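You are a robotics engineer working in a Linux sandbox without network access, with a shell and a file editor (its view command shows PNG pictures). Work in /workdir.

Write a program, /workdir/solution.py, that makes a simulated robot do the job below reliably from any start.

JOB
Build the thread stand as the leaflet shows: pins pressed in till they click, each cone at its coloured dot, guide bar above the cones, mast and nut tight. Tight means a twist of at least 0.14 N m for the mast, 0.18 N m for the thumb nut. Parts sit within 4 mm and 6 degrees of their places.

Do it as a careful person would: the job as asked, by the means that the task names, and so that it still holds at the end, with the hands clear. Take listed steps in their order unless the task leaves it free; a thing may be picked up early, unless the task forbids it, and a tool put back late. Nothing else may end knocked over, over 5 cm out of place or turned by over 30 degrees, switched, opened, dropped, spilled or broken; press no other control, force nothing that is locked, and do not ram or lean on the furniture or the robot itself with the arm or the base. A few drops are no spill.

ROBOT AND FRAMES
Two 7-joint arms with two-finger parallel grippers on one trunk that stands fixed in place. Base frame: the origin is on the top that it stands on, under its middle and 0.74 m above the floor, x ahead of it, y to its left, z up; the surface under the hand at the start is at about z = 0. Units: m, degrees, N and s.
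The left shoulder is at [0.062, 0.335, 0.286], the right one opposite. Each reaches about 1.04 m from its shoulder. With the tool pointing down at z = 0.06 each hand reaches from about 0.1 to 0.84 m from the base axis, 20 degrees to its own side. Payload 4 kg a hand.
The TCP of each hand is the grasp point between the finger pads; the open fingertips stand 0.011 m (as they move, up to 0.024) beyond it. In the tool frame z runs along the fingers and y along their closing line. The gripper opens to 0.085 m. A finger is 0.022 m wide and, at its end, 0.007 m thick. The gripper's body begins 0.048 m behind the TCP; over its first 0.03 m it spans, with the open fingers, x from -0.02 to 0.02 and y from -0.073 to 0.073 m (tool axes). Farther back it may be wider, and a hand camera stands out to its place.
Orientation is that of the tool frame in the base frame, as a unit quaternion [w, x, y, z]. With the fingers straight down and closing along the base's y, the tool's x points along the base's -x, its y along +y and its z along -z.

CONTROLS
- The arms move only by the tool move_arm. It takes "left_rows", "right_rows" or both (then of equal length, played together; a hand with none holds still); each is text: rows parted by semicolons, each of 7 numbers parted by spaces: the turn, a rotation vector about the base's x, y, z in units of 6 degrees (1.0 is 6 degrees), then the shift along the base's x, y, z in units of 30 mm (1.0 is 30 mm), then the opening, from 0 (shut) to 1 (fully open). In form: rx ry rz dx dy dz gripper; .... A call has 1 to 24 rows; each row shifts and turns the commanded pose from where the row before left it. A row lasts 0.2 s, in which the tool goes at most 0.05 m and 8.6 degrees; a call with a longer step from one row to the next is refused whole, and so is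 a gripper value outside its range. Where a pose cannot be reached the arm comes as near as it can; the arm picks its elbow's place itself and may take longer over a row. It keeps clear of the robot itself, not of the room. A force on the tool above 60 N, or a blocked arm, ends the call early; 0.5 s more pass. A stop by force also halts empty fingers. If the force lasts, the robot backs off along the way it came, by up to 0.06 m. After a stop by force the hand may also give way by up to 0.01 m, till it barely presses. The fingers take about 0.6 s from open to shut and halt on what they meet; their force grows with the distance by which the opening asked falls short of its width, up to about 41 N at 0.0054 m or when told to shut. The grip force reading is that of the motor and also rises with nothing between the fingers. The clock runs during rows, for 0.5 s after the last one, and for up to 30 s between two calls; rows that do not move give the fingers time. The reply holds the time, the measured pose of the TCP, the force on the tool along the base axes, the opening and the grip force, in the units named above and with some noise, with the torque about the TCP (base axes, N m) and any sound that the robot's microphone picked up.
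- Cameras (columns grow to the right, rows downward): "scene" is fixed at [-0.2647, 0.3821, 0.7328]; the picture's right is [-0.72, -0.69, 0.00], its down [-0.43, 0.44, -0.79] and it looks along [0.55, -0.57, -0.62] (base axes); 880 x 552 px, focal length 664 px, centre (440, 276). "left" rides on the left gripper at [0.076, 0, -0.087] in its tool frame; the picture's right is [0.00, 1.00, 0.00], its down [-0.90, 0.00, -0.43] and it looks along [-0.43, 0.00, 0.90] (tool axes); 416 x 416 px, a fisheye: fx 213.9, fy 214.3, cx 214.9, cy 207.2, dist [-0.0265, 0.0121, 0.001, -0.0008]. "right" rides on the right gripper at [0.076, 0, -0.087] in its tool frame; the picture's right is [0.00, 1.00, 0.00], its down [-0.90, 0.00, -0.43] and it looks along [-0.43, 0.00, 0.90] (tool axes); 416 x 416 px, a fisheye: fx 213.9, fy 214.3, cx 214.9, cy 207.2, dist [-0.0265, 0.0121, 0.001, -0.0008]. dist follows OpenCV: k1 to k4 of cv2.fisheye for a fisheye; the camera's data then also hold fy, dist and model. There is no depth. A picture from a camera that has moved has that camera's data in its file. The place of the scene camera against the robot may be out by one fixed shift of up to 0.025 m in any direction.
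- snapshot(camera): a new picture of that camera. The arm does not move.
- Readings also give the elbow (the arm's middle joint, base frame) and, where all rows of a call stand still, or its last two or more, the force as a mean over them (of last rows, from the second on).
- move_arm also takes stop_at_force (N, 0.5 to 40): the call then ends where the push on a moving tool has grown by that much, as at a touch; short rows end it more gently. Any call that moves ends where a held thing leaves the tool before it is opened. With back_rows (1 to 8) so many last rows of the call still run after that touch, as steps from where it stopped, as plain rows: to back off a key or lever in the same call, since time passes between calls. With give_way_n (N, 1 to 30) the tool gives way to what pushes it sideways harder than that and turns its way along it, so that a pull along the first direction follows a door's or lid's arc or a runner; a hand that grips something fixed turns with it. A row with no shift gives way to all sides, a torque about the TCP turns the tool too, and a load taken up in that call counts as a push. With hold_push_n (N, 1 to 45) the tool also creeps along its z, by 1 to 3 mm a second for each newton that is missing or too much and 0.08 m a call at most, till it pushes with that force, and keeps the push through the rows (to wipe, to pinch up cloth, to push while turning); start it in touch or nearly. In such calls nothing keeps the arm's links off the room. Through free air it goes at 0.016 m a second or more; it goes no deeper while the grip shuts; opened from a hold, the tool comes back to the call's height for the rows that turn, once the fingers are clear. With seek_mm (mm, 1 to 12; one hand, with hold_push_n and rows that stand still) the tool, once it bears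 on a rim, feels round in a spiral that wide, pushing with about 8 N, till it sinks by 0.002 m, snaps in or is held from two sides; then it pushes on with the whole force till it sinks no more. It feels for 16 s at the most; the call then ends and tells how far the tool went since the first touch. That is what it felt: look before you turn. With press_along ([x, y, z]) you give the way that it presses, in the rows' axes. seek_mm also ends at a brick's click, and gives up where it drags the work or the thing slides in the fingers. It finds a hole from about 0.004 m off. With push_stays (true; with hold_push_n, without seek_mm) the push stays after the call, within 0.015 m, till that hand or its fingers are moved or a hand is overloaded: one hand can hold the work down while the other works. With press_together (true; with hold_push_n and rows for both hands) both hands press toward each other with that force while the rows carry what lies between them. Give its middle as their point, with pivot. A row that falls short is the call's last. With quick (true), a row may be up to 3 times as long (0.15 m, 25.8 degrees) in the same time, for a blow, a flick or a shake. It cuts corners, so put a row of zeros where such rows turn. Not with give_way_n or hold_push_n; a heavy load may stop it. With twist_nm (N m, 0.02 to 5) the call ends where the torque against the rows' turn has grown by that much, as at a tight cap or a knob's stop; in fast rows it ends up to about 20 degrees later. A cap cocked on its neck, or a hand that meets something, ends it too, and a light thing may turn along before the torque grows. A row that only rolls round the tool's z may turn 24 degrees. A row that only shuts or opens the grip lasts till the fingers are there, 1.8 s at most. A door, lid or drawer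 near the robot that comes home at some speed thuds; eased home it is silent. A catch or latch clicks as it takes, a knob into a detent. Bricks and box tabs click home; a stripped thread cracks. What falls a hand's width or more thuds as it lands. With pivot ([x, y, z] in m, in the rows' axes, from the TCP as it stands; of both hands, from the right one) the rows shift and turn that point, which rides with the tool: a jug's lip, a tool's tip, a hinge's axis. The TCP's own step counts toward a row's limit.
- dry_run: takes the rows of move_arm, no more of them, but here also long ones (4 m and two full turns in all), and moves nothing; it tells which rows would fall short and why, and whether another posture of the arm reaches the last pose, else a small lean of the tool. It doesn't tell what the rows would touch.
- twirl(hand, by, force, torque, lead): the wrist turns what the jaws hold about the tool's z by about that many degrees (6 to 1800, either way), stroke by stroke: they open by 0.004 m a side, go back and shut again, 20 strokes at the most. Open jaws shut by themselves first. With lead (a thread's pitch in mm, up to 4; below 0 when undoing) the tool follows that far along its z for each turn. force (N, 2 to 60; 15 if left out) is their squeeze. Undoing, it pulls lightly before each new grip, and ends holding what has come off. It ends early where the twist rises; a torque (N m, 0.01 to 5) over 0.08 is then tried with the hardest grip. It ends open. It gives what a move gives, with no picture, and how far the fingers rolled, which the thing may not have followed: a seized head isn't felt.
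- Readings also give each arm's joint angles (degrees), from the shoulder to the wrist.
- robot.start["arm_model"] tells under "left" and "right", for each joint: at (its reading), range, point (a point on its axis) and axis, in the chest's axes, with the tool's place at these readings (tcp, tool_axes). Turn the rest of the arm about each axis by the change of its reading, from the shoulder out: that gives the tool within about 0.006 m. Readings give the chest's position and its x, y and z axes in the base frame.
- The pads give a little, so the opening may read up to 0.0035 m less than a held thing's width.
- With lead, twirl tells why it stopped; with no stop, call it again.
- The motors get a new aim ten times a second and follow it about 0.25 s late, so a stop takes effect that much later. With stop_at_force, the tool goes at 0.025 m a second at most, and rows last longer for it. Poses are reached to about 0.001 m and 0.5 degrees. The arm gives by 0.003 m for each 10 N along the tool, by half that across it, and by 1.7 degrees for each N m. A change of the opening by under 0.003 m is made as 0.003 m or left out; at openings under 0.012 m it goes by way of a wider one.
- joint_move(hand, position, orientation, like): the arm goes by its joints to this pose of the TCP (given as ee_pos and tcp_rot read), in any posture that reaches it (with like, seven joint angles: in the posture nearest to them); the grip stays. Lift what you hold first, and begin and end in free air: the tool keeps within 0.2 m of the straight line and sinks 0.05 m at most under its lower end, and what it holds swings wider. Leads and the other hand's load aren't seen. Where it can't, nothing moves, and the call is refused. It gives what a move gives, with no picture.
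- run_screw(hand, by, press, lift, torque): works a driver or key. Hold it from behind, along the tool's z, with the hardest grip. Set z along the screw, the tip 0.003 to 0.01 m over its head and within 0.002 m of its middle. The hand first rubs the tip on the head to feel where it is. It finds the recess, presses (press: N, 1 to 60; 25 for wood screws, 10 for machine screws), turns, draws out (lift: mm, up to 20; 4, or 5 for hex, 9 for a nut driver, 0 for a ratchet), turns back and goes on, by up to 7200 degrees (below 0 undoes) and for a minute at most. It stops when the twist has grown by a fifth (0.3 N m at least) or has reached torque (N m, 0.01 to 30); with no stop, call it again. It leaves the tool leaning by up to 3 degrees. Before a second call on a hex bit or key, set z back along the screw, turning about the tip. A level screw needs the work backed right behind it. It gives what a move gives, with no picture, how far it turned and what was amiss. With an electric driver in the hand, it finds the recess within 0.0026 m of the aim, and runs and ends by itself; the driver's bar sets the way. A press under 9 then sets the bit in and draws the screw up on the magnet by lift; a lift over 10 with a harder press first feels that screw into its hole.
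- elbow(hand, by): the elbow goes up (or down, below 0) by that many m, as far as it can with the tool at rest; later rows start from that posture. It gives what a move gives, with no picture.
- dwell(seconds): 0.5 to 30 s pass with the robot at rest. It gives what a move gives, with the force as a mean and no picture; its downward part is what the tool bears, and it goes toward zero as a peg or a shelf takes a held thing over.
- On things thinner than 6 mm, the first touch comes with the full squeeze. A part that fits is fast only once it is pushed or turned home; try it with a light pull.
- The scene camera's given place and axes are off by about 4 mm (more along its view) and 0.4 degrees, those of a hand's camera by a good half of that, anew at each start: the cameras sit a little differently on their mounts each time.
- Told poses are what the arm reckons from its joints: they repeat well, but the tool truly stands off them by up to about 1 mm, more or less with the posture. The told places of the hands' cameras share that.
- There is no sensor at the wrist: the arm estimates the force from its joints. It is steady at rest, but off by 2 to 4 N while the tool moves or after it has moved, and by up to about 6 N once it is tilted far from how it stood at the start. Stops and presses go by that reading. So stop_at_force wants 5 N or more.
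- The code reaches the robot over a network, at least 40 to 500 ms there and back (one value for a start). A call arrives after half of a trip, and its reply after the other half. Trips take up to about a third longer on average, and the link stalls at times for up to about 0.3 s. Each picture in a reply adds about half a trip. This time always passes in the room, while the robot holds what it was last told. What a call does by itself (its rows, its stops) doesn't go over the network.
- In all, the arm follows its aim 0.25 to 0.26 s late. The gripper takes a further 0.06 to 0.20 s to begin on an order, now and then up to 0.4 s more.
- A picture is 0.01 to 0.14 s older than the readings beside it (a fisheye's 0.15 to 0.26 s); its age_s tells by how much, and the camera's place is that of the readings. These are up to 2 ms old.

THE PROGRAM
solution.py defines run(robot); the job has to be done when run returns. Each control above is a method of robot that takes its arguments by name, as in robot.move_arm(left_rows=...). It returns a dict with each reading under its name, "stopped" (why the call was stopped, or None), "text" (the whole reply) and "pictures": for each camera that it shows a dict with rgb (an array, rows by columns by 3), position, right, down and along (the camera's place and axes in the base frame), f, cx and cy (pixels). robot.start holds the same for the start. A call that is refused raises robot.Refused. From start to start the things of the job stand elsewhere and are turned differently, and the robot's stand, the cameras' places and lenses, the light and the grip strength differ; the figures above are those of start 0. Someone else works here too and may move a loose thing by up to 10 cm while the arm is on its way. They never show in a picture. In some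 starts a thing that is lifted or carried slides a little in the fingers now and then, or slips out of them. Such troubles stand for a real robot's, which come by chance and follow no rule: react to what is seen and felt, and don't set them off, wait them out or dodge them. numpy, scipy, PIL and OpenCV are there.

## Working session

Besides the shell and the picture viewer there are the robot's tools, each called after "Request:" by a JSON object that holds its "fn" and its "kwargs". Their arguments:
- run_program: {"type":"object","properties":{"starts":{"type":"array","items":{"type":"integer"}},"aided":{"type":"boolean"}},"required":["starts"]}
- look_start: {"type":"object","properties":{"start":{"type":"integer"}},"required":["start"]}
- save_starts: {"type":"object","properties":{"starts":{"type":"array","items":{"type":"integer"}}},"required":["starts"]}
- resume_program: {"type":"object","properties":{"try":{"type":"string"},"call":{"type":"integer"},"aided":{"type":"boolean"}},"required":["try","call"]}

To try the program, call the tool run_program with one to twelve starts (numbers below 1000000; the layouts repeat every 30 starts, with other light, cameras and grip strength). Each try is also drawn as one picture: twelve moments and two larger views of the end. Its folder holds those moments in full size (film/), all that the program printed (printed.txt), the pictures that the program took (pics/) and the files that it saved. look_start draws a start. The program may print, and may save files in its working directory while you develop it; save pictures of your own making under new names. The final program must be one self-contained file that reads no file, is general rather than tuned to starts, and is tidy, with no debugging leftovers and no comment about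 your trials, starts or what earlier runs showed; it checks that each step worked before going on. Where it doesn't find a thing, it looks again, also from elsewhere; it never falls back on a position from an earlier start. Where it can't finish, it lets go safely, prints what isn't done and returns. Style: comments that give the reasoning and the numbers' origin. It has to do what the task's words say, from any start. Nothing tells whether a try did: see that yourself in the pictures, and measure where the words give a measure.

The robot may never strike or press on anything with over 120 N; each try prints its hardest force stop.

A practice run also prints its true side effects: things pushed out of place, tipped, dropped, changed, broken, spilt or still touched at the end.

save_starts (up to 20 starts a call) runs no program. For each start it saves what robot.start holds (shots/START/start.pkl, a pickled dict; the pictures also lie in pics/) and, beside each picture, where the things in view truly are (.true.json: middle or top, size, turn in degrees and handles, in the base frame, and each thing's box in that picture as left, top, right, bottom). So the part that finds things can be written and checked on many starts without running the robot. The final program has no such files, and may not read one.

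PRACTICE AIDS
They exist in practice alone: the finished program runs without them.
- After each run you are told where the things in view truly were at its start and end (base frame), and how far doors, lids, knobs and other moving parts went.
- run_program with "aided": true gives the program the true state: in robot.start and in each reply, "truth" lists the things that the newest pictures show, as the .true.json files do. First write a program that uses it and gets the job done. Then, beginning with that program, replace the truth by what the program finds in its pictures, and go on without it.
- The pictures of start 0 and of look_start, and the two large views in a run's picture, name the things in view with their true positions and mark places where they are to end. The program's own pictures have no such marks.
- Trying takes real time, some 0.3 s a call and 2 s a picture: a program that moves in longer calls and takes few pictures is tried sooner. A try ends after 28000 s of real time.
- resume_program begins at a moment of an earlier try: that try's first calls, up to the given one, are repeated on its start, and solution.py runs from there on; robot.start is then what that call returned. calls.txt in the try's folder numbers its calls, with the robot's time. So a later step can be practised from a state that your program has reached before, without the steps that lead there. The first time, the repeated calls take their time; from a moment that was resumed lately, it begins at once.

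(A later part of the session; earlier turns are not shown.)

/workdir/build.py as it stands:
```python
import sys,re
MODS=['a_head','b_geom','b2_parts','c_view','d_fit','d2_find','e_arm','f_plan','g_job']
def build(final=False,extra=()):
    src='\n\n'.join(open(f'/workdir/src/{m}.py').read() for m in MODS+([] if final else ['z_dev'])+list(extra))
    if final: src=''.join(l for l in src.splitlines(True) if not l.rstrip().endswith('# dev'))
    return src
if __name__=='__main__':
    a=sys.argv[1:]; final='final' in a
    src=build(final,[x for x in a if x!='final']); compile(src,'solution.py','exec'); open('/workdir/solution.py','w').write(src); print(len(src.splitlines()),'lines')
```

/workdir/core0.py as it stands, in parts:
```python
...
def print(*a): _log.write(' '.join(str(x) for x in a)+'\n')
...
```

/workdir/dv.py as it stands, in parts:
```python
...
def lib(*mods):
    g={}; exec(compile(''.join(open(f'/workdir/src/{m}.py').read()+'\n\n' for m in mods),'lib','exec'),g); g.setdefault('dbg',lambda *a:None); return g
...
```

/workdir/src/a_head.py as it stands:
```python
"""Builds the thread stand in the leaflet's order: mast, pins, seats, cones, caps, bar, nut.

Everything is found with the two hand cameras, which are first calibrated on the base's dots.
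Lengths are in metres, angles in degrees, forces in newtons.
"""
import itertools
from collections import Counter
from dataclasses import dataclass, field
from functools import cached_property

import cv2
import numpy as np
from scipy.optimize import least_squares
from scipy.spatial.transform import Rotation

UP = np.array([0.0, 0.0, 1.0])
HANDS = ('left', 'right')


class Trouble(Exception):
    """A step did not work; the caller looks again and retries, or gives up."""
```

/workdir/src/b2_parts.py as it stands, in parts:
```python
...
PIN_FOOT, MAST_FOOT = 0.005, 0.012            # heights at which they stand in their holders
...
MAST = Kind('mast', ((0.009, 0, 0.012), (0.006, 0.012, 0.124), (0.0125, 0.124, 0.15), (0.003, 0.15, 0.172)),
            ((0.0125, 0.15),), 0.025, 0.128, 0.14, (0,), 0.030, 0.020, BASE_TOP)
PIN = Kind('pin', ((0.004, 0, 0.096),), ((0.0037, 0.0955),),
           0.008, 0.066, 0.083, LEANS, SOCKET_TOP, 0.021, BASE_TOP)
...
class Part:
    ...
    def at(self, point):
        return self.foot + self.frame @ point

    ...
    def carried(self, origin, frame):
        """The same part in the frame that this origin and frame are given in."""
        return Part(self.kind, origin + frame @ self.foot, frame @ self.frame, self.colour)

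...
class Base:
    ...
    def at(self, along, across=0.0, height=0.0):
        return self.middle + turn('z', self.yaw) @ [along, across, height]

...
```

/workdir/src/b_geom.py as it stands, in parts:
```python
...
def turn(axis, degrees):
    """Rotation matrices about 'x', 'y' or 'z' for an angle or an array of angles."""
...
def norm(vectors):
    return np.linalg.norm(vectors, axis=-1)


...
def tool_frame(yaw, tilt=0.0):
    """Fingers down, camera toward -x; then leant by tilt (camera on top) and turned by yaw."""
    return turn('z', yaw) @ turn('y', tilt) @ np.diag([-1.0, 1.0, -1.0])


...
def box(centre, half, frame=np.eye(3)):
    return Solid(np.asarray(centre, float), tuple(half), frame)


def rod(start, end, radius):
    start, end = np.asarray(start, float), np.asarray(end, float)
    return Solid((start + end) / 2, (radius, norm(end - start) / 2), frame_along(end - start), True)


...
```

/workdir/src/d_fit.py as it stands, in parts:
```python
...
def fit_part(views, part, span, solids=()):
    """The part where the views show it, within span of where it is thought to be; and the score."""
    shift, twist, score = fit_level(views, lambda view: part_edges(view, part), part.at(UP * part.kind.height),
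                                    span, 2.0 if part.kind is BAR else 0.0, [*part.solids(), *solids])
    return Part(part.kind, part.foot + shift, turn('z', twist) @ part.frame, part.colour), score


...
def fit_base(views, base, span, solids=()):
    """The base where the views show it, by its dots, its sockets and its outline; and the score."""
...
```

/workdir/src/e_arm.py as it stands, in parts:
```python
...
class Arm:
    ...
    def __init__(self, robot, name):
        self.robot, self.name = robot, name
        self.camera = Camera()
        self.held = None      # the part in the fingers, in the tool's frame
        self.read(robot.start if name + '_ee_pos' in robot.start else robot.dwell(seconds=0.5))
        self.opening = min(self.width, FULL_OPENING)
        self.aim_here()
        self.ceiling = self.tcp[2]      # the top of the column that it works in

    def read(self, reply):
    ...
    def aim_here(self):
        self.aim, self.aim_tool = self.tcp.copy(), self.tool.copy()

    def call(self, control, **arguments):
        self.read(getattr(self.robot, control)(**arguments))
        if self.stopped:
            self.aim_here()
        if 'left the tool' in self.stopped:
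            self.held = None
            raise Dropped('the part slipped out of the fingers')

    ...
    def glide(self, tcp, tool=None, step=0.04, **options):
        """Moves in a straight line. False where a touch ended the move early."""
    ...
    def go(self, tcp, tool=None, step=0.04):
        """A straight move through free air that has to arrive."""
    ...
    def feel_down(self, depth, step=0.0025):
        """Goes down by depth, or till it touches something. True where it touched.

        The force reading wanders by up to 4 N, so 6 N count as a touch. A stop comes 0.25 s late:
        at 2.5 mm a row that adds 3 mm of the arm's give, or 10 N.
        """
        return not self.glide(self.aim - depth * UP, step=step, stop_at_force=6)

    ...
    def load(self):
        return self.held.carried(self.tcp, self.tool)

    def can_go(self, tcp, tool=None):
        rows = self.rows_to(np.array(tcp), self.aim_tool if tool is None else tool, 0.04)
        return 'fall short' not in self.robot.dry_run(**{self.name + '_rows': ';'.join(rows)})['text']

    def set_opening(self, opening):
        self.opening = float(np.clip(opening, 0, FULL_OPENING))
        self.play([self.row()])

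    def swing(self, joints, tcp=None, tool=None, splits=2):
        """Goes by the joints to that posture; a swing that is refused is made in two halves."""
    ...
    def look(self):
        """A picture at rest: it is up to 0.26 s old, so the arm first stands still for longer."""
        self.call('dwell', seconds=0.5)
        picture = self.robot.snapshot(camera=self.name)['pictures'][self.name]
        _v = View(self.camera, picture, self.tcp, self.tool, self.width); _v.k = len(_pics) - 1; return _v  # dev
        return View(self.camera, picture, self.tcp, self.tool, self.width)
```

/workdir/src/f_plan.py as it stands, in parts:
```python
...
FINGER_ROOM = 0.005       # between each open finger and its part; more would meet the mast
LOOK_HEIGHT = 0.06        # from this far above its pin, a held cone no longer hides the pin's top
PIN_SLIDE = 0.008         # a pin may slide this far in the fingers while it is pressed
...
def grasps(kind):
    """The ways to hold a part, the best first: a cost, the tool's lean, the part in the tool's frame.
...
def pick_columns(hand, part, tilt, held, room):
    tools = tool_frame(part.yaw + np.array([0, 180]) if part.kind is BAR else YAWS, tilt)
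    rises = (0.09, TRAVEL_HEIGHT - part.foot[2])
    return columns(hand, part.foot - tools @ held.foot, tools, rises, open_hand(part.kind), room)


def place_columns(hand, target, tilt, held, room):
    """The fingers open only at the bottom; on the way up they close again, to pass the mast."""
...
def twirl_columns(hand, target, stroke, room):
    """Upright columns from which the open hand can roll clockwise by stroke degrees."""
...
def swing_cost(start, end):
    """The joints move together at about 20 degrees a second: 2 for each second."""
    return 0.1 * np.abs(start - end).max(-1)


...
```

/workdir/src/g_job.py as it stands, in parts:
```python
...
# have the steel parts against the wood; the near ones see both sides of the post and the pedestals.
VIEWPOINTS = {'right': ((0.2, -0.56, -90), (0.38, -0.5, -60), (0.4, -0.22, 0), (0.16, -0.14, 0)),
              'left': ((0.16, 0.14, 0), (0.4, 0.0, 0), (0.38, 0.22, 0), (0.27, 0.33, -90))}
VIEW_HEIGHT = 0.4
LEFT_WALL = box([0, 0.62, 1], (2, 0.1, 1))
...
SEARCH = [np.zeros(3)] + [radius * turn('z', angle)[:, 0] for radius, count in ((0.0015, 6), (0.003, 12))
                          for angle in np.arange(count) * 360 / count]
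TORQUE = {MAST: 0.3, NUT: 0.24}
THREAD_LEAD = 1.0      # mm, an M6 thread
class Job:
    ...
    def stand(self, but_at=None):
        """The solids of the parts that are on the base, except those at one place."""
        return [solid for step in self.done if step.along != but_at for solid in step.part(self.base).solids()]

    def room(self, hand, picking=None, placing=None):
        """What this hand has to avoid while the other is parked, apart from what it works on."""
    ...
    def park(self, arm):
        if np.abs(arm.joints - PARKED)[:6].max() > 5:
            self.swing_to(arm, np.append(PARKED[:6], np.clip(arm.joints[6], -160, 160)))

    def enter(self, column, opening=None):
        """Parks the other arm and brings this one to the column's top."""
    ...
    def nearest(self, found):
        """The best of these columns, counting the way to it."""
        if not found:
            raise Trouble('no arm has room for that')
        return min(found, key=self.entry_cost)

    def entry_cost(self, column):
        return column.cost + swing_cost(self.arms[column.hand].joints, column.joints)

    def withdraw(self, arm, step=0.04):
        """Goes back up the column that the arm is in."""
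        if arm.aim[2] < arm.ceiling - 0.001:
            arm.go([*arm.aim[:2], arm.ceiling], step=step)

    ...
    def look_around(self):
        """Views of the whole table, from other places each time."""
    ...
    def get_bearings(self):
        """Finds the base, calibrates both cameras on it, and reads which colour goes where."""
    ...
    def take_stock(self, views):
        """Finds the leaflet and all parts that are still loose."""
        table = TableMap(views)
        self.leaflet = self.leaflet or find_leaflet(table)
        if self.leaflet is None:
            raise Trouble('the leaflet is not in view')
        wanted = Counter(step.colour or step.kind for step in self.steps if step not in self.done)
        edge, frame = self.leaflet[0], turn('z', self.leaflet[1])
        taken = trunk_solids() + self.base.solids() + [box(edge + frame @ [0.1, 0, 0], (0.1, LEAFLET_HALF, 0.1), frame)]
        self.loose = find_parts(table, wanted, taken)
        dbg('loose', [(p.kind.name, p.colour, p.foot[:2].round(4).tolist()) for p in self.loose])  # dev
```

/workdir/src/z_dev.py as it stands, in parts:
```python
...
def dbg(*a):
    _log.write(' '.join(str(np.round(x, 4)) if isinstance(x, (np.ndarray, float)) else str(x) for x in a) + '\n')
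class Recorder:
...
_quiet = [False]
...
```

View /workdir/v/a.png

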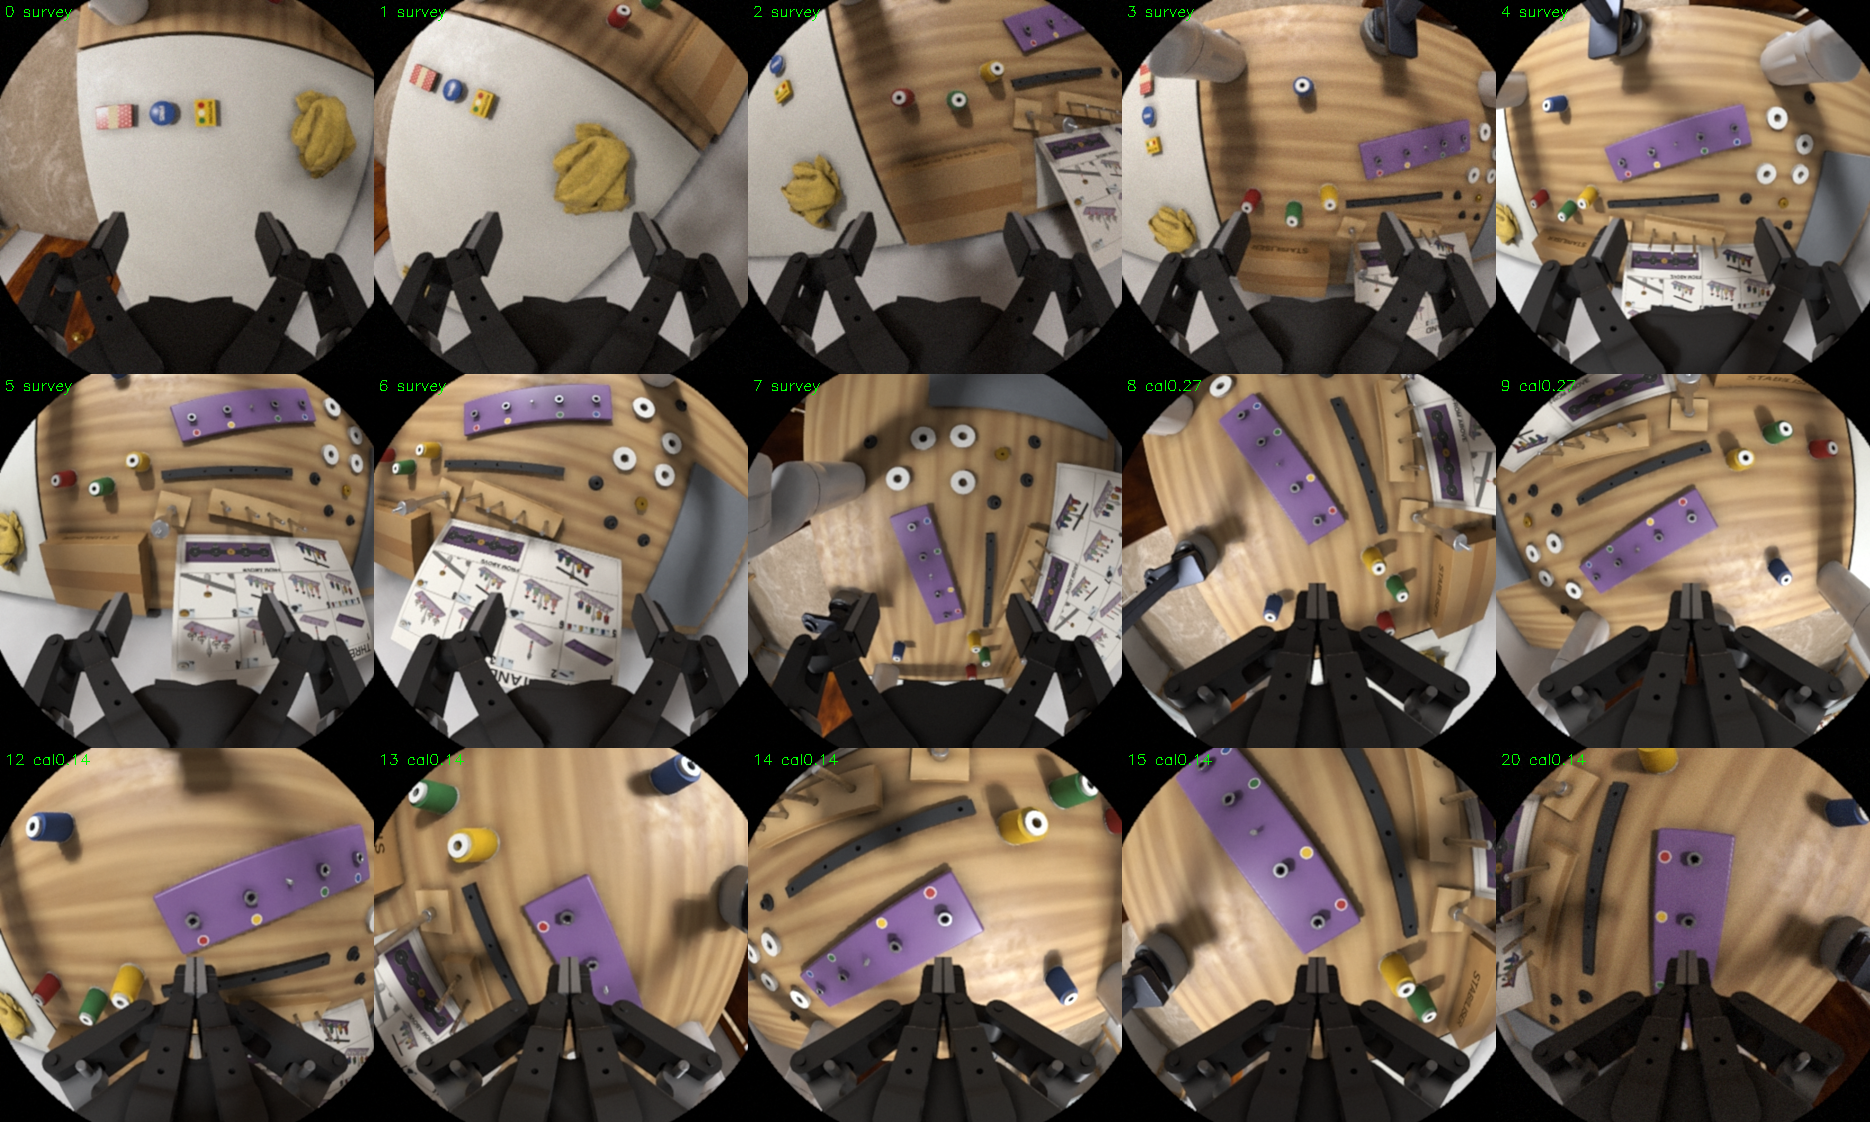

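```bash
cd /workdir; python3 - <<'E'
p='src/g_job.py'; s=open(p).read()
a=s.index("VIEWPOINTS = "); b=s.index("VIEW_HEIGHT")
s=s[:a]+'''VIEWPOINTS = {'right': ((0.2, -0.55, 105), (0.42, -0.5, 150), (0.46, -0.24, 180), (0.16, -0.14, 0)),
              'left': ((0.16, 0.14, 0), (0.46, 0.0, 180), (0.46, 0.24, 180), (0.28, 0.38, -120))}
'''+s[b:]
s=s.replace('''        dbg('loose', ''','''        self.loose = dev_pins(self, self.loose)  # dev
        self.holders = self.holders or holders(self.loose)
        dbg('loose', ''')
s+='''
    def resurvey(self):
        views = self.look_around()
        _quiet[0] = True  # dev
        self.track_base(views)
        self.take_stock(views)
        _quiet[0] = False  # dev

    def track_base(self, views):
        """Follows the base, which shifts a little as parts go on, and which someone may move."""
        base, score = fit_base(views, self.base, 0.004, self.stand())
        dbg('base fit', score, (base.middle - self.base.middle)[:2] * 1000, base.yaw - self.base.yaw)  # dev
        if score < 0.15:
            raise Trouble('the base is not where it was')
        self.base = base

    # ------------------------------------------------------------ fetching a part

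    def plan_fetch(self, step):
        """The loose part, the grasp and the column that suit this step best."""
        parts = [part for part in self.loose if part.kind is step.kind and part.colour == step.colour]
        if not parts:
            raise Trouble(f'no loose {step.kind.name} is in view')
        best = (np.inf, None, None, None)
        for (grasp_cost, tilt, held), hand in itertools.product(grasps(step.kind), HANDS):
            if grasp_cost > best[0]:
                continue
            places = place_columns(hand, step.part(self.base), tilt, held, self.room(hand, placing=step))
            if not places:
                continue
            ends, costs = np.array([place.joints for place in places]), np.array([place.cost for place in places])
            for part in parts if grasp_cost + costs.min() < best[0] else ():
                for pick in pick_columns(hand, part, tilt, held, self.room(hand, picking=part)):
                    cost = grasp_cost + self.entry_cost(pick) + (costs + swing_cost(ends, pick.joints)).min()
                    if cost < best[0]:
                        best = (cost, part, held, pick)
        if best[1] is None:
            raise Trouble(f'no arm can take the {step.kind.name} to its place')
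        dbg('plan', best[0], best[3].hand, best[3].cost, best[1].foot)  # dev
        return best[1:]

    def pick(self, part, held, column):
        """Looks closely at the part, grips it, measures how it sits in the fingers, and lifts it."""
        kind, tool = part.kind, column.tool
        arm = self.enter(column, kind.width + 2 * FINGER_ROOM)
        grip = part.foot - tool @ held.foot
        if not arm.can_go(grip):
            raise Trouble(f'the {arm.name} arm does not reach the {kind.name}')
        hover = (kind.above + 0.016) * UP
        arm.go(grip + hover)
        arm.robot.tag = 'hover ' + kind.name  # dev
        seen, score = fit_part([arm.look()], part, 0.008)
        dbg('hover', kind.name, score, (seen.foot - part.foot)[:2] * 1000, seen.yaw - part.yaw)  # dev
        if score < 0.15:
            raise Trouble(f'the {kind.name} is no longer where it was')
        tool = turn('z', seen.yaw - part.yaw) @ tool
        grip = seen.foot - tool @ held.foot
        arm.go(grip + hover, tool)
        if arm.feel_down(hover[2], step=0.004):
            raise Trouble(f'the fingers met something on the way to the {kind.name}')
        arm.set_opening(0)
        if abs(arm.width - kind.width) > 0.004:
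            raise Trouble(f'the fingers did not close on the {kind.name}')
        # The pads have centred the part; where it lies across them shows in a picture.
        across = arm.tool[:, 1]
        seen.foot = seen.foot - across * ((seen.at(kind.mid * UP) - arm.tcp) @ across)
        arm.robot.tag = 'grip ' + kind.name  # dev
        gripped, score = fit_part([arm.look()], seen, 0.003)
        dbg('grip', kind.name, score, arm.width, (gripped.foot - seen.foot) @ arm.tool * 1000)  # dev
        arm.held = seen.carried(-arm.tcp @ arm.tool, arm.tool.T)
        self.loose.remove(part)
        arm.go(arm.aim + 0.03 * UP, step=0.008)
        self.withdraw(arm, step=0.02)

    # ------------------------------------------------------------ setting it on

    def align(self, arm, foot):
        """Brings the held part's foot to that point, by the measured pose."""
        for _ in range(3):
            error = foot - arm.load.foot
            if norm(error[:2]) < 0.0003 and abs(error[2]) < 0.001:
                break
            arm.go(arm.aim + error, step=0.02)

    def set_on(self, arm, step):
        """Takes the held part to its place and lowers it till it bears."""
        kind, target = step.kind, step.part(self.base)
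        lean = -np.degrees(np.arcsin(arm.held.frame[0, 2]))
        self.enter(self.nearest(place_columns(arm.name, target, -lean, arm.held, self.room(arm.name, placing=step))))
        if not arm.can_go(arm.aim + target.foot - arm.load.foot):
            raise Trouble(f'the {arm.name} arm does not reach the place of the {step}')
        arm.go(arm.aim + self.base.at(step.along, 0, kind.entry + LOOK_HEIGHT) - arm.load.foot, step=0.02)
        arm.robot.tag = 'over ' + kind.name  # dev
        view = arm.look()
        self.track_base([view])
        dev_over(self, arm, step, view)  # dev
        for offset in SEARCH:
            self.align(arm, self.base.at(step.along, 0, kind.entry + 0.005) + offset)
            if offset is SEARCH[0]: arm.robot.tag = 'near ' + kind.name; arm.look()  # dev
            touched = arm.feel_down(arm.load.foot[2] - kind.rest + 0.006)
            dbg('set', str(step), offset * 1000, touched, arm.load.foot - self.base.at(step.along), arm.force)  # dev
            if arm.load.foot[2] < min(kind.rest + 0.004, (kind.entry + kind.rest) / 2):
                return
            arm.go(arm.aim + (kind.entry + 0.005 - arm.load.foot[2]) * UP, step=0.008)
        raise Trouble(f'the {step} does not go on')

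    def let_go(self, arm):
        """Opens, and rises with the fingers closed in again so that they pass the mast."""
        kind = arm.held.kind
        arm.held = None
        arm.set_opening(kind.width + 2 * FINGER_ROOM)
        arm.go(arm.aim + kind.above * UP, step=0.01)
        arm.set_opening(max(kind.width, 0.014))
        self.withdraw(arm)

    def press_gripped(self, arm):
        """Presses the held pin down in steps of 2 mm, or 7 N. True once it has clicked."""
        deepest = arm.tcp[2] - (PIN.rest - PIN.home) - PIN_SLIDE
        for _ in range(10):
            arm.glide(arm.aim - 0.002 * UP)
            dbg('press', arm.load.foot[2], arm.force, arm.heard)  # dev
            if arm.heard or arm.tcp[2] < deepest:
                break
        return arm.heard

    def bring(self, step):
        part, held, column = self.plan_fetch(step)
        arm = self.arms[column.hand]
        self.pick(part, held, column)
        arm.heard = False
        self.set_on(arm, step)
        if step.kind is PIN and not arm.heard:
            self.press_gripped(arm)
        self.done.append(step)
        self.let_go(arm)
        arm.robot.tag = 'done ' + step.kind.name  # dev
        view = arm.look()
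        seen, score = fit_part([view], step.part(self.base), 0.004)
        dbg('done', str(step), score, (seen.foot - step.part(self.base).foot)[:2] * 1000)  # dev

    # ------------------------------------------------------------ screwing

    def tighten(self, step):
        """Twirls the mast or the nut till the twist has reached its torque."""
        kind = step.kind
        for stroke in (720, 130, 70):
            found = [column for hand in HANDS for column in
                     twirl_columns(hand, step.part(self.base), stroke, self.room(hand, placing=step))]
            if found:
                break
        column = self.nearest(found)
        dbg('twirl', stroke, column.hand, column.cost)  # dev
        arm = self.enter(column, kind.width + 2 * FINGER_ROOM)
        held, height, rolled = next(grasps(kind))[2], kind.rest, 0
        while rolled < 4000:
            arm.go(self.base.at(0, 0, height + kind.above + 0.004) - column.tool @ held.foot)
            arm.robot.tag = 'twirl ' + kind.name  # dev
            self.track_base([arm.look()])
            arm.go(self.base.at(0, 0, height + kind.above + 0.004) - column.tool @ held.foot)
            start, posture = (arm.aim.copy(), arm.aim_tool), arm.joints
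            if arm.feel_down(kind.above + 0.004, step=0.004):
                raise Trouble(f'the fingers met something on the way to the {kind.name}')
            arm.call('twirl', hand=arm.name, by=stroke, force=15, torque=TORQUE[kind], lead=THREAD_LEAD)
            arm.aim_here()
            arm.opening = arm.width
            stopped = arm.stopped
            turned = float(re.search(r'fingers rolled: (-?[\\d.]+)', arm.text)[1])
            rolled += turned
            height = max(kind.home, kind.rest - rolled / 360 * THREAD_LEAD / 1000)
            arm.go(start[0])
            if stopped:
                break
            arm.swing(posture, *start)
        dbg('rolled', kind.name, rolled, stopped)  # dev
        self.withdraw(arm)
        if 'rose to the torque' not in stopped:
            raise Trouble(f'the {kind.name} does not get tight')

    def build(self):
        self.get_bearings()
        for step in self.steps:
            dbg('=====', str(step))  # dev
            self.bring(step)
            if step.kind in TORQUE:
                self.tighten(step)
        for arm in self.arms.values():
            self.park(arm)


def run(robot):
    robot = Recorder(robot)  # dev
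    job = Job(robot)
    _ctx.append(lambda: dev_ctx(job))  # dev
    try:
        job.build()
    except Trouble as trouble:
        dbg(traceback.format_exc())  # dev
        print(trouble)
'''
open(p,'w').write(s)

p='src/a_head.py'; s=open(p).read()
s=s.replace("import itertools\n","import itertools\nimport re\n")
open(p,'w').write(s)
p='src/e_arm.py'; s=open(p).read()
s=s.replace("        self.held = None      # the part","        self.heard = False    # whether a click has sounded since this was last cleared\n        self.held = None      # the part")
s=s.replace("        if self.stopped:\n            self.aim_here()\n","        self.heard |= bool(re.search(r'heard:.*(snap|click)', self.text))\n        if self.stopped:\n            self.aim_here()\n")
open(p,'w').write(s)
p='src/b2_parts.py'; s=open(p).read()
s+='''

def holders(parts):
    """The wooden plate under the mast and the block under the pins; both stay when the parts are gone."""
    solids = [rod(part.foot - MAST_FOOT * UP, part.foot, 0.04) for part in parts if part.kind is MAST]
    pins = [part.foot * [1, 1, 0] for part in parts if part.kind is PIN]
    if len(pins) > 1:
        first, last = max(itertools.combinations(pins, 2), key=lambda ends: norm(ends[0] - ends[1]))
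        yaw = np.degrees(np.arctan2(*(last - first)[1::-1]))
        solids.append(box((first + last) / 2, (norm(last - first) / 2 + 0.028, 0.022, 0.025), turn('z', yaw)))
    return solids
'''
open(p,'w').write(s)
p='src/z_dev.py'; s=open(p).read()
s+='''def dev_pins(job, loose):
    t = [t for t in job.arms['left'].robot.start.get('truth', []) if t['name'] == 'spool pin']
    if not t or job.done: return loose
    c = np.array(t[0]['centre']); d = turn('z', t[0]['yaw'])[:, 1]; d = d * -np.sign(d[1])
    return [p for p in loose if p.kind is not PIN] + [Part(PIN, np.array([c[0], c[1], PIN_FOOT]) + .05 * i * d) for i in range(4)]
def dev_ctx(job):
    P = lambda p: p and (p.kind.name, p.foot, p.frame, p.colour)
    return dict(base=job.base and (job.base.middle, job.base.yaw), done=[(s.kind.name, s.along, s.colour) for s in job.done], loose=[P(p) for p in job.loose],
                held={h: P(a.held) for h, a in job.arms.items()}, mount={h: a.camera.mount for h, a in job.arms.items()}, wood={h: a.camera.wood for h, a in job.arms.items()}, leaflet=job.leaflet)
def dev_over(job, arm, step, view):
    seen, score = fit_part([view], arm.load, 0.004)
    dbg('held', step.kind.name, score, (seen.foot - arm.load.foot) @ arm.tool * 1000)
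    under = [s for s in job.done if s.along == step.along and s.kind in (PIN, MAST)]
    if under:
        p = under[0].part(job.base); seen, score = fit_part([view], p, 0.003, arm.load.solids() + job.stand())
        dbg('under', p.kind.name, score, (seen.foot - p.foot) @ arm.tool * 1000)
'''
open(p,'w').write(s)
E
python3 - <<'E'
import sys; sys.path.insert(0,'/workdir')
from dv import *
g=lib('a_head','b_geom','b2_parts','e_arm','f_plan')
for c,t,h in g['grasps'](g['CONE']): print(t, np.degrees(np.arcsin(h.frame[0,2])), h.foot.round(4))
E
python3 build.py
```

```text
0 0.0 [0.     0.     0.0532]
12 12.000000000000002 [-0.0096  0.      0.0541]
-12 -12.000000000000002 [0.0096 0.     0.0541]
24 24.000000000000004 [-0.0187  0.      0.0526]
-24 -24.000000000000004 [0.0187 0.     0.0526]
36 36.0 [-0.027   0.      0.0486]
-36 -36.0 [0.027  0.     0.0486]
1565 lines
```

```bash
cd /workdir; python3 - <<'E'
p='src/g_job.py'; s=open(p).read()
s=s.replace('''        lean = -np.degrees(np.arcsin(arm.held.frame[0, 2]))
        self.enter(self.nearest(place_columns(arm.name, target, -lean, arm.held,''','''        tilt = np.degrees(np.arcsin(arm.held.frame[0, 2]))
        self.enter(self.nearest(place_columns(arm.name, target, tilt, arm.held,''')
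a=s.index("        # The pads have centred"); b=s.index("        self.loose.remove(part)")
s=s[:a]+'''        # The pads centre the part between them and turn it parallel to them; the rest stays as it stood.
        frame = tool_frame(0, np.degrees(np.arcsin(arm.tool[2, 0]))).T
        middle = (seen.at(kind.mid * UP) - arm.tcp) @ arm.tool * [1, 0, 1]
        arm.held = Part(kind, middle - kind.mid * frame[:, 2], frame, part.colour)
        arm.robot.tag = 'grip ' + kind.name  # dev
        gripped, score = fit_part([arm.look()], arm.load, 0.003)
        dbg('grip', kind.name, score, arm.width, (gripped.foot - arm.load.foot) @ arm.tool * 1000)  # dev
'''+s[b:]
open(p,'w').write(s)
E
python3 build.py
```

```text
1565 lines
```

Request:
{"fn": "run_program", "kwargs": {"starts": [0,1,22,4], "aided": true}}

```text
start 0: the program ran to its end; ended at 554 s after 297 calls; force stops 0; side effects: ts pin3 is still touched; picture: runs/016_start0/film.png
truly, at the start (base frame, m): thread stand base middle [0.245, -0.135, 0.015], turned -90.0 degrees; cone seat middle [0.364, 0.034, 0.007], turned 3.0 degrees; thread cone middle [0.368, -0.571, 0.031], turned 122.0 degrees; spool cap middle [0.162, -0.007, 0.008], turned -55.0 degrees; cone seat middle [0.362, 0.188, 0.007], turned 100.0 degrees; thread cone middle [0.186, -0.42, 0.031], turned -45.0 degrees; spool cap middle [0.072, -0.099, 0.008], turned 70.0 degrees; cone seat middle [0.253, 0.136, 0.007], turned -102.0 degrees; thread cone middle [0.371, -0.415, 0.031], turned -117.0 degrees; spool cap middle [0.429, 0.19, 0.008], turned -54.0 degrees; cone seat middle [0.14, 0.082, 0.007], turned -57.0 degrees; thread cone middle [0.279, -0.483, 0.031], turned -69.0 degrees; spool cap middle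 [0.121, -0.186, 0.008], turned 146.0 degrees; guide bar middle [0.328, -0.205, 0.006], turned -91.0 degrees; mast middle [0.409, -0.285, 0.098], turned 164.0 degrees; spool pin middle [0.413, -0.036, 0.053], turned -178.0 degrees
truly, at the end (base frame, m): thread stand base middle [0.245, -0.135, 0.015], turned -90.0 degrees; cone seat middle [0.364, 0.034, 0.007], turned 3.0 degrees; thread cone middle [0.368, -0.571, 0.031], turned 122.0 degrees; spool cap middle [0.162, -0.007, 0.008], turned -55.0 degrees; cone seat middle [0.362, 0.188, 0.007], turned 100.0 degrees; thread cone middle [0.186, -0.42, 0.031], turned -45.0 degrees; spool cap middle [0.072, -0.099, 0.008], turned 70.0 degrees; cone seat middle [0.253, 0.136, 0.007], turned -102.0 degrees; thread cone middle [0.371, -0.415, 0.031], turned -117.0 degrees; spool cap middle [0.429, 0.19, 0.008], turned -54.0 degrees; cone seat middle [0.14, 0.082, 0.007], turned -57.0 degrees; thread cone middle [0.279, -0.483, 0.031], turned -69.0 degrees; spool cap middle [0.121, -0.186, 0.008], turned 146.0 degrees; guide bar middle [0.328, -0.205, 0.006], turned -91.0 degrees; mast middle [0.245, -0.135, 0.102], turned -117.0 degrees; spool pin middle [0.245, -0.083, 0.064], turned 146.0 degrees
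the left arm does not reach [ 0.245 -0.257  0.121]

start 1: the program ran to its end; ended at 370 s after 141 calls; force stops 0; side effects: none; picture: runs/016_start1/film.png
truly, at the start (base frame, m): thread stand base middle [0.319, -0.148, 0.015], turned -92.0 degrees; cone seat middle [0.188, -0.051, 0.007], turned -6.0 degrees; thread cone middle [0.386, -0.502, 0.031], turned -105.0 degrees; spool cap middle [0.246, 0.165, 0.008], turned -150.0 degrees; cone seat middle [0.17, 0.088, 0.007], turned -108.0 degrees; thread cone middle [0.198, -0.297, 0.031], turned 161.0 degrees; spool cap middle [0.259, 0.048, 0.008], turned 161.0 degrees; cone seat middle [0.124, -0.133, 0.007], turned 103.0 degrees; thread cone middle [0.462, -0.341, 0.031], turned -93.0 degrees; spool cap middle [0.327, 0.16, 0.008], turned -165.0 degrees; cone seat middle [0.204, -0.138, 0.007], turned -137.0 degrees; thread cone middle [0.287, -0.408, 0.031], turned 20.0 degrees; spool cap middle [0.175, 0.161, 0.008], turned 7.0 degrees; guide bar middle [0.396, -0.206, 0.006], turned 89.0 degrees; mast middle [0.457, -0.268, 0.098], turned 177.0 degrees; spool pin middle [0.458, -0.017, 0.053], turned -178.0 degrees
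truly, at the end (base frame, m): thread stand base middle [0.319, -0.148, 0.015], turned -92.0 degrees; cone seat middle [0.188, -0.051, 0.007], turned -6.0 degrees; thread cone middle [0.386, -0.502, 0.031], turned -105.0 degrees; spool cap middle [0.246, 0.165, 0.008], turned -150.0 degrees; cone seat middle [0.17, 0.088, 0.007], turned -108.0 degrees; thread cone middle [0.198, -0.297, 0.031], turned 161.0 degrees; spool cap middle [0.259, 0.048, 0.008], turned 161.0 degrees; cone seat middle [0.124, -0.133, 0.007], turned 103.0 degrees; thread cone middle [0.462, -0.341, 0.031], turned -93.0 degrees; spool cap middle [0.327, 0.16, 0.008], turned -165.0 degrees; cone seat middle [0.204, -0.138, 0.007], turned -137.0 degrees; thread cone middle [0.287, -0.408, 0.031], turned 20.0 degrees; spool cap middle [0.175, 0.161, 0.008], turned 7.0 degrees; guide bar middle [0.396, -0.206, 0.006], turned 89.0 degrees; mast middle [0.319, -0.148, 0.102], turned -130.0 degrees; spool pin middle [0.458, -0.017, 0.053], turned -178.0 degrees
the mast does not get tight

start 22: the program ran to its end; ended at 191 s after 93 calls; force stops 0; side effects: none; picture: runs/016_start22/film.png
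truly, at the start (base frame, m): thread stand base middle [0.219, -0.282, 0.015], turned 84.0 degrees; cone seat middle [0.305, 0.206, 0.007], turned -176.0 degrees; thread cone middle [0.286, -0.487, 0.031], turned 137.0 degrees; spool cap middle [0.469, 0.238, 0.008], turned -157.0 degrees; cone seat middle [0.137, 0.133, 0.007], turned -56.0 degrees; thread cone middle [0.317, -0.279, 0.031], turned -104.0 degrees; spool cap middle [0.301, -0.025, 0.008], turned -117.0 degrees; cone seat middle [0.329, 0.118, 0.007], turned -96.0 degrees; thread cone middle [0.379, -0.441, 0.031], turned -105.0 degrees; spool cap middle [0.246, 0.04, 0.008], turned -52.0 degrees; cone seat middle [0.179, -0.044, 0.007], turned -42.0 degrees; thread cone middle [0.367, -0.376, 0.031], turned -85.0 degrees; spool cap middle [0.268, -0.08, 0.008], turned -78.0 degrees; guide bar middle [0.373, -0.184, 0.006], turned -92.0 degrees; mast middle [0.445, -0.238, 0.098], turned -172.0 degrees; spool pin middle [0.439, 0.03, 0.053], turned 180.0 degrees
truly, at the end (base frame, m): thread stand base middle [0.219, -0.282, 0.015], turned 84.0 degrees; cone seat middle [0.305, 0.206, 0.007], turned -176.0 degrees; thread cone middle [0.286, -0.487, 0.031], turned 137.0 degrees; spool cap middle [0.469, 0.238, 0.008], turned -157.0 degrees; cone seat middle [0.137, 0.133, 0.007], turned -56.0 degrees; thread cone middle [0.317, -0.279, 0.031], turned -104.0 degrees; spool cap middle [0.301, -0.025, 0.008], turned -117.0 degrees; cone seat middle [0.329, 0.118, 0.007], turned -96.0 degrees; thread cone middle [0.379, -0.441, 0.031], turned -105.0 degrees; spool cap middle [0.246, 0.04, 0.008], turned -52.0 degrees; cone seat middle [0.179, -0.044, 0.007], turned -42.0 degrees; thread cone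 middle [0.367, -0.376, 0.031], turned -85.0 degrees; spool cap middle [0.268, -0.08, 0.008], turned -78.0 degrees; guide bar middle [0.373, -0.184, 0.006], turned -92.0 degrees; mast middle [0.445, -0.238, 0.098], turned -172.0 degrees; spool pin middle [0.439, 0.03, 0.053], turned 180.0 degrees
no arm can take the mast to its place

start 4: the program ran to its end; ended at 1061 s after 581 calls; force stops 0; side effects: ts seat3 is still touched; picture: runs/016_start4/film.png
truly, at the start (base frame, m): thread stand base middle [0.245, 0.111, 0.015], turned 107.0 degrees; cone seat middle [0.31, 0.317, 0.007], turned -97.0 degrees; thread cone middle [0.377, -0.288, 0.031], turned -45.0 degrees; spool cap middle [0.466, 0.422, 0.008], turned 154.0 degrees; cone seat middle [0.232, 0.408, 0.007], turned -90.0 degrees; thread cone middle [0.366, -0.109, 0.031], turned -68.0 degrees; spool cap middle [0.45, 0.332, 0.008], turned 19.0 degrees; cone seat middle [0.309, 0.413, 0.007], turned -94.0 degrees; thread cone middle [0.41, -0.189, 0.031], turned 150.0 degrees; spool cap middle [0.12, 0.413, 0.008], turned 96.0 degrees; cone seat middle [0.181, 0.326, 0.007], turned -4.0 degrees; thread cone middle [0.134, -0.162, 0.031], turned -103.0 degrees; spool cap middle [0.379, 0.277, 0.008], turned -164.0 degrees; guide bar middle [0.386, 0.072, 0.006], turned -85.0 degrees; mast middle [0.468, -0.045, 0.098], turned 165.0 degrees; spool pin middle [0.479, 0.202, 0.053], turned 170.0 degrees
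truly, at the end (base frame, m): thread stand base middle [0.245, 0.111, 0.015], turned 107.0 degrees; cone seat middle [0.26, 0.062, 0.023], turned -176.0 degrees; thread cone middle [0.377, -0.288, 0.031], turned -45.0 degrees; spool cap middle [0.466, 0.422, 0.008], turned 154.0 degrees; cone seat middle [0.282, -0.006, 0.023], turned -72.0 degrees; thread cone middle [0.366, -0.109, 0.031], turned -68.0 degrees; spool cap middle [0.45, 0.332, 0.008], turned 19.0 degrees; cone seat middle [0.229, 0.16, 0.023], turned 145.0 degrees; thread cone middle [0.41, -0.189, 0.031], turned 150.0 degrees; spool cap middle [0.12, 0.413, 0.008], turned 96.0 degrees; cone seat middle [0.215, 0.23, 0.124], turned 13.0 degrees; thread cone middle [0.134, -0.162, 0.031], turned -103.0 degrees; spool cap middle [0.379, 0.277, 0.008], turned -164.0 degrees; guide bar middle [0.386, 0.072, 0.006], turned -85.0 degrees; mast middle [0.245, 0.111, 0.102], turned 166.0 degrees; spool pin middle [0.281, -0.006, 0.064], turned 91.0 degrees
the seat at socket 4 does not go on
```

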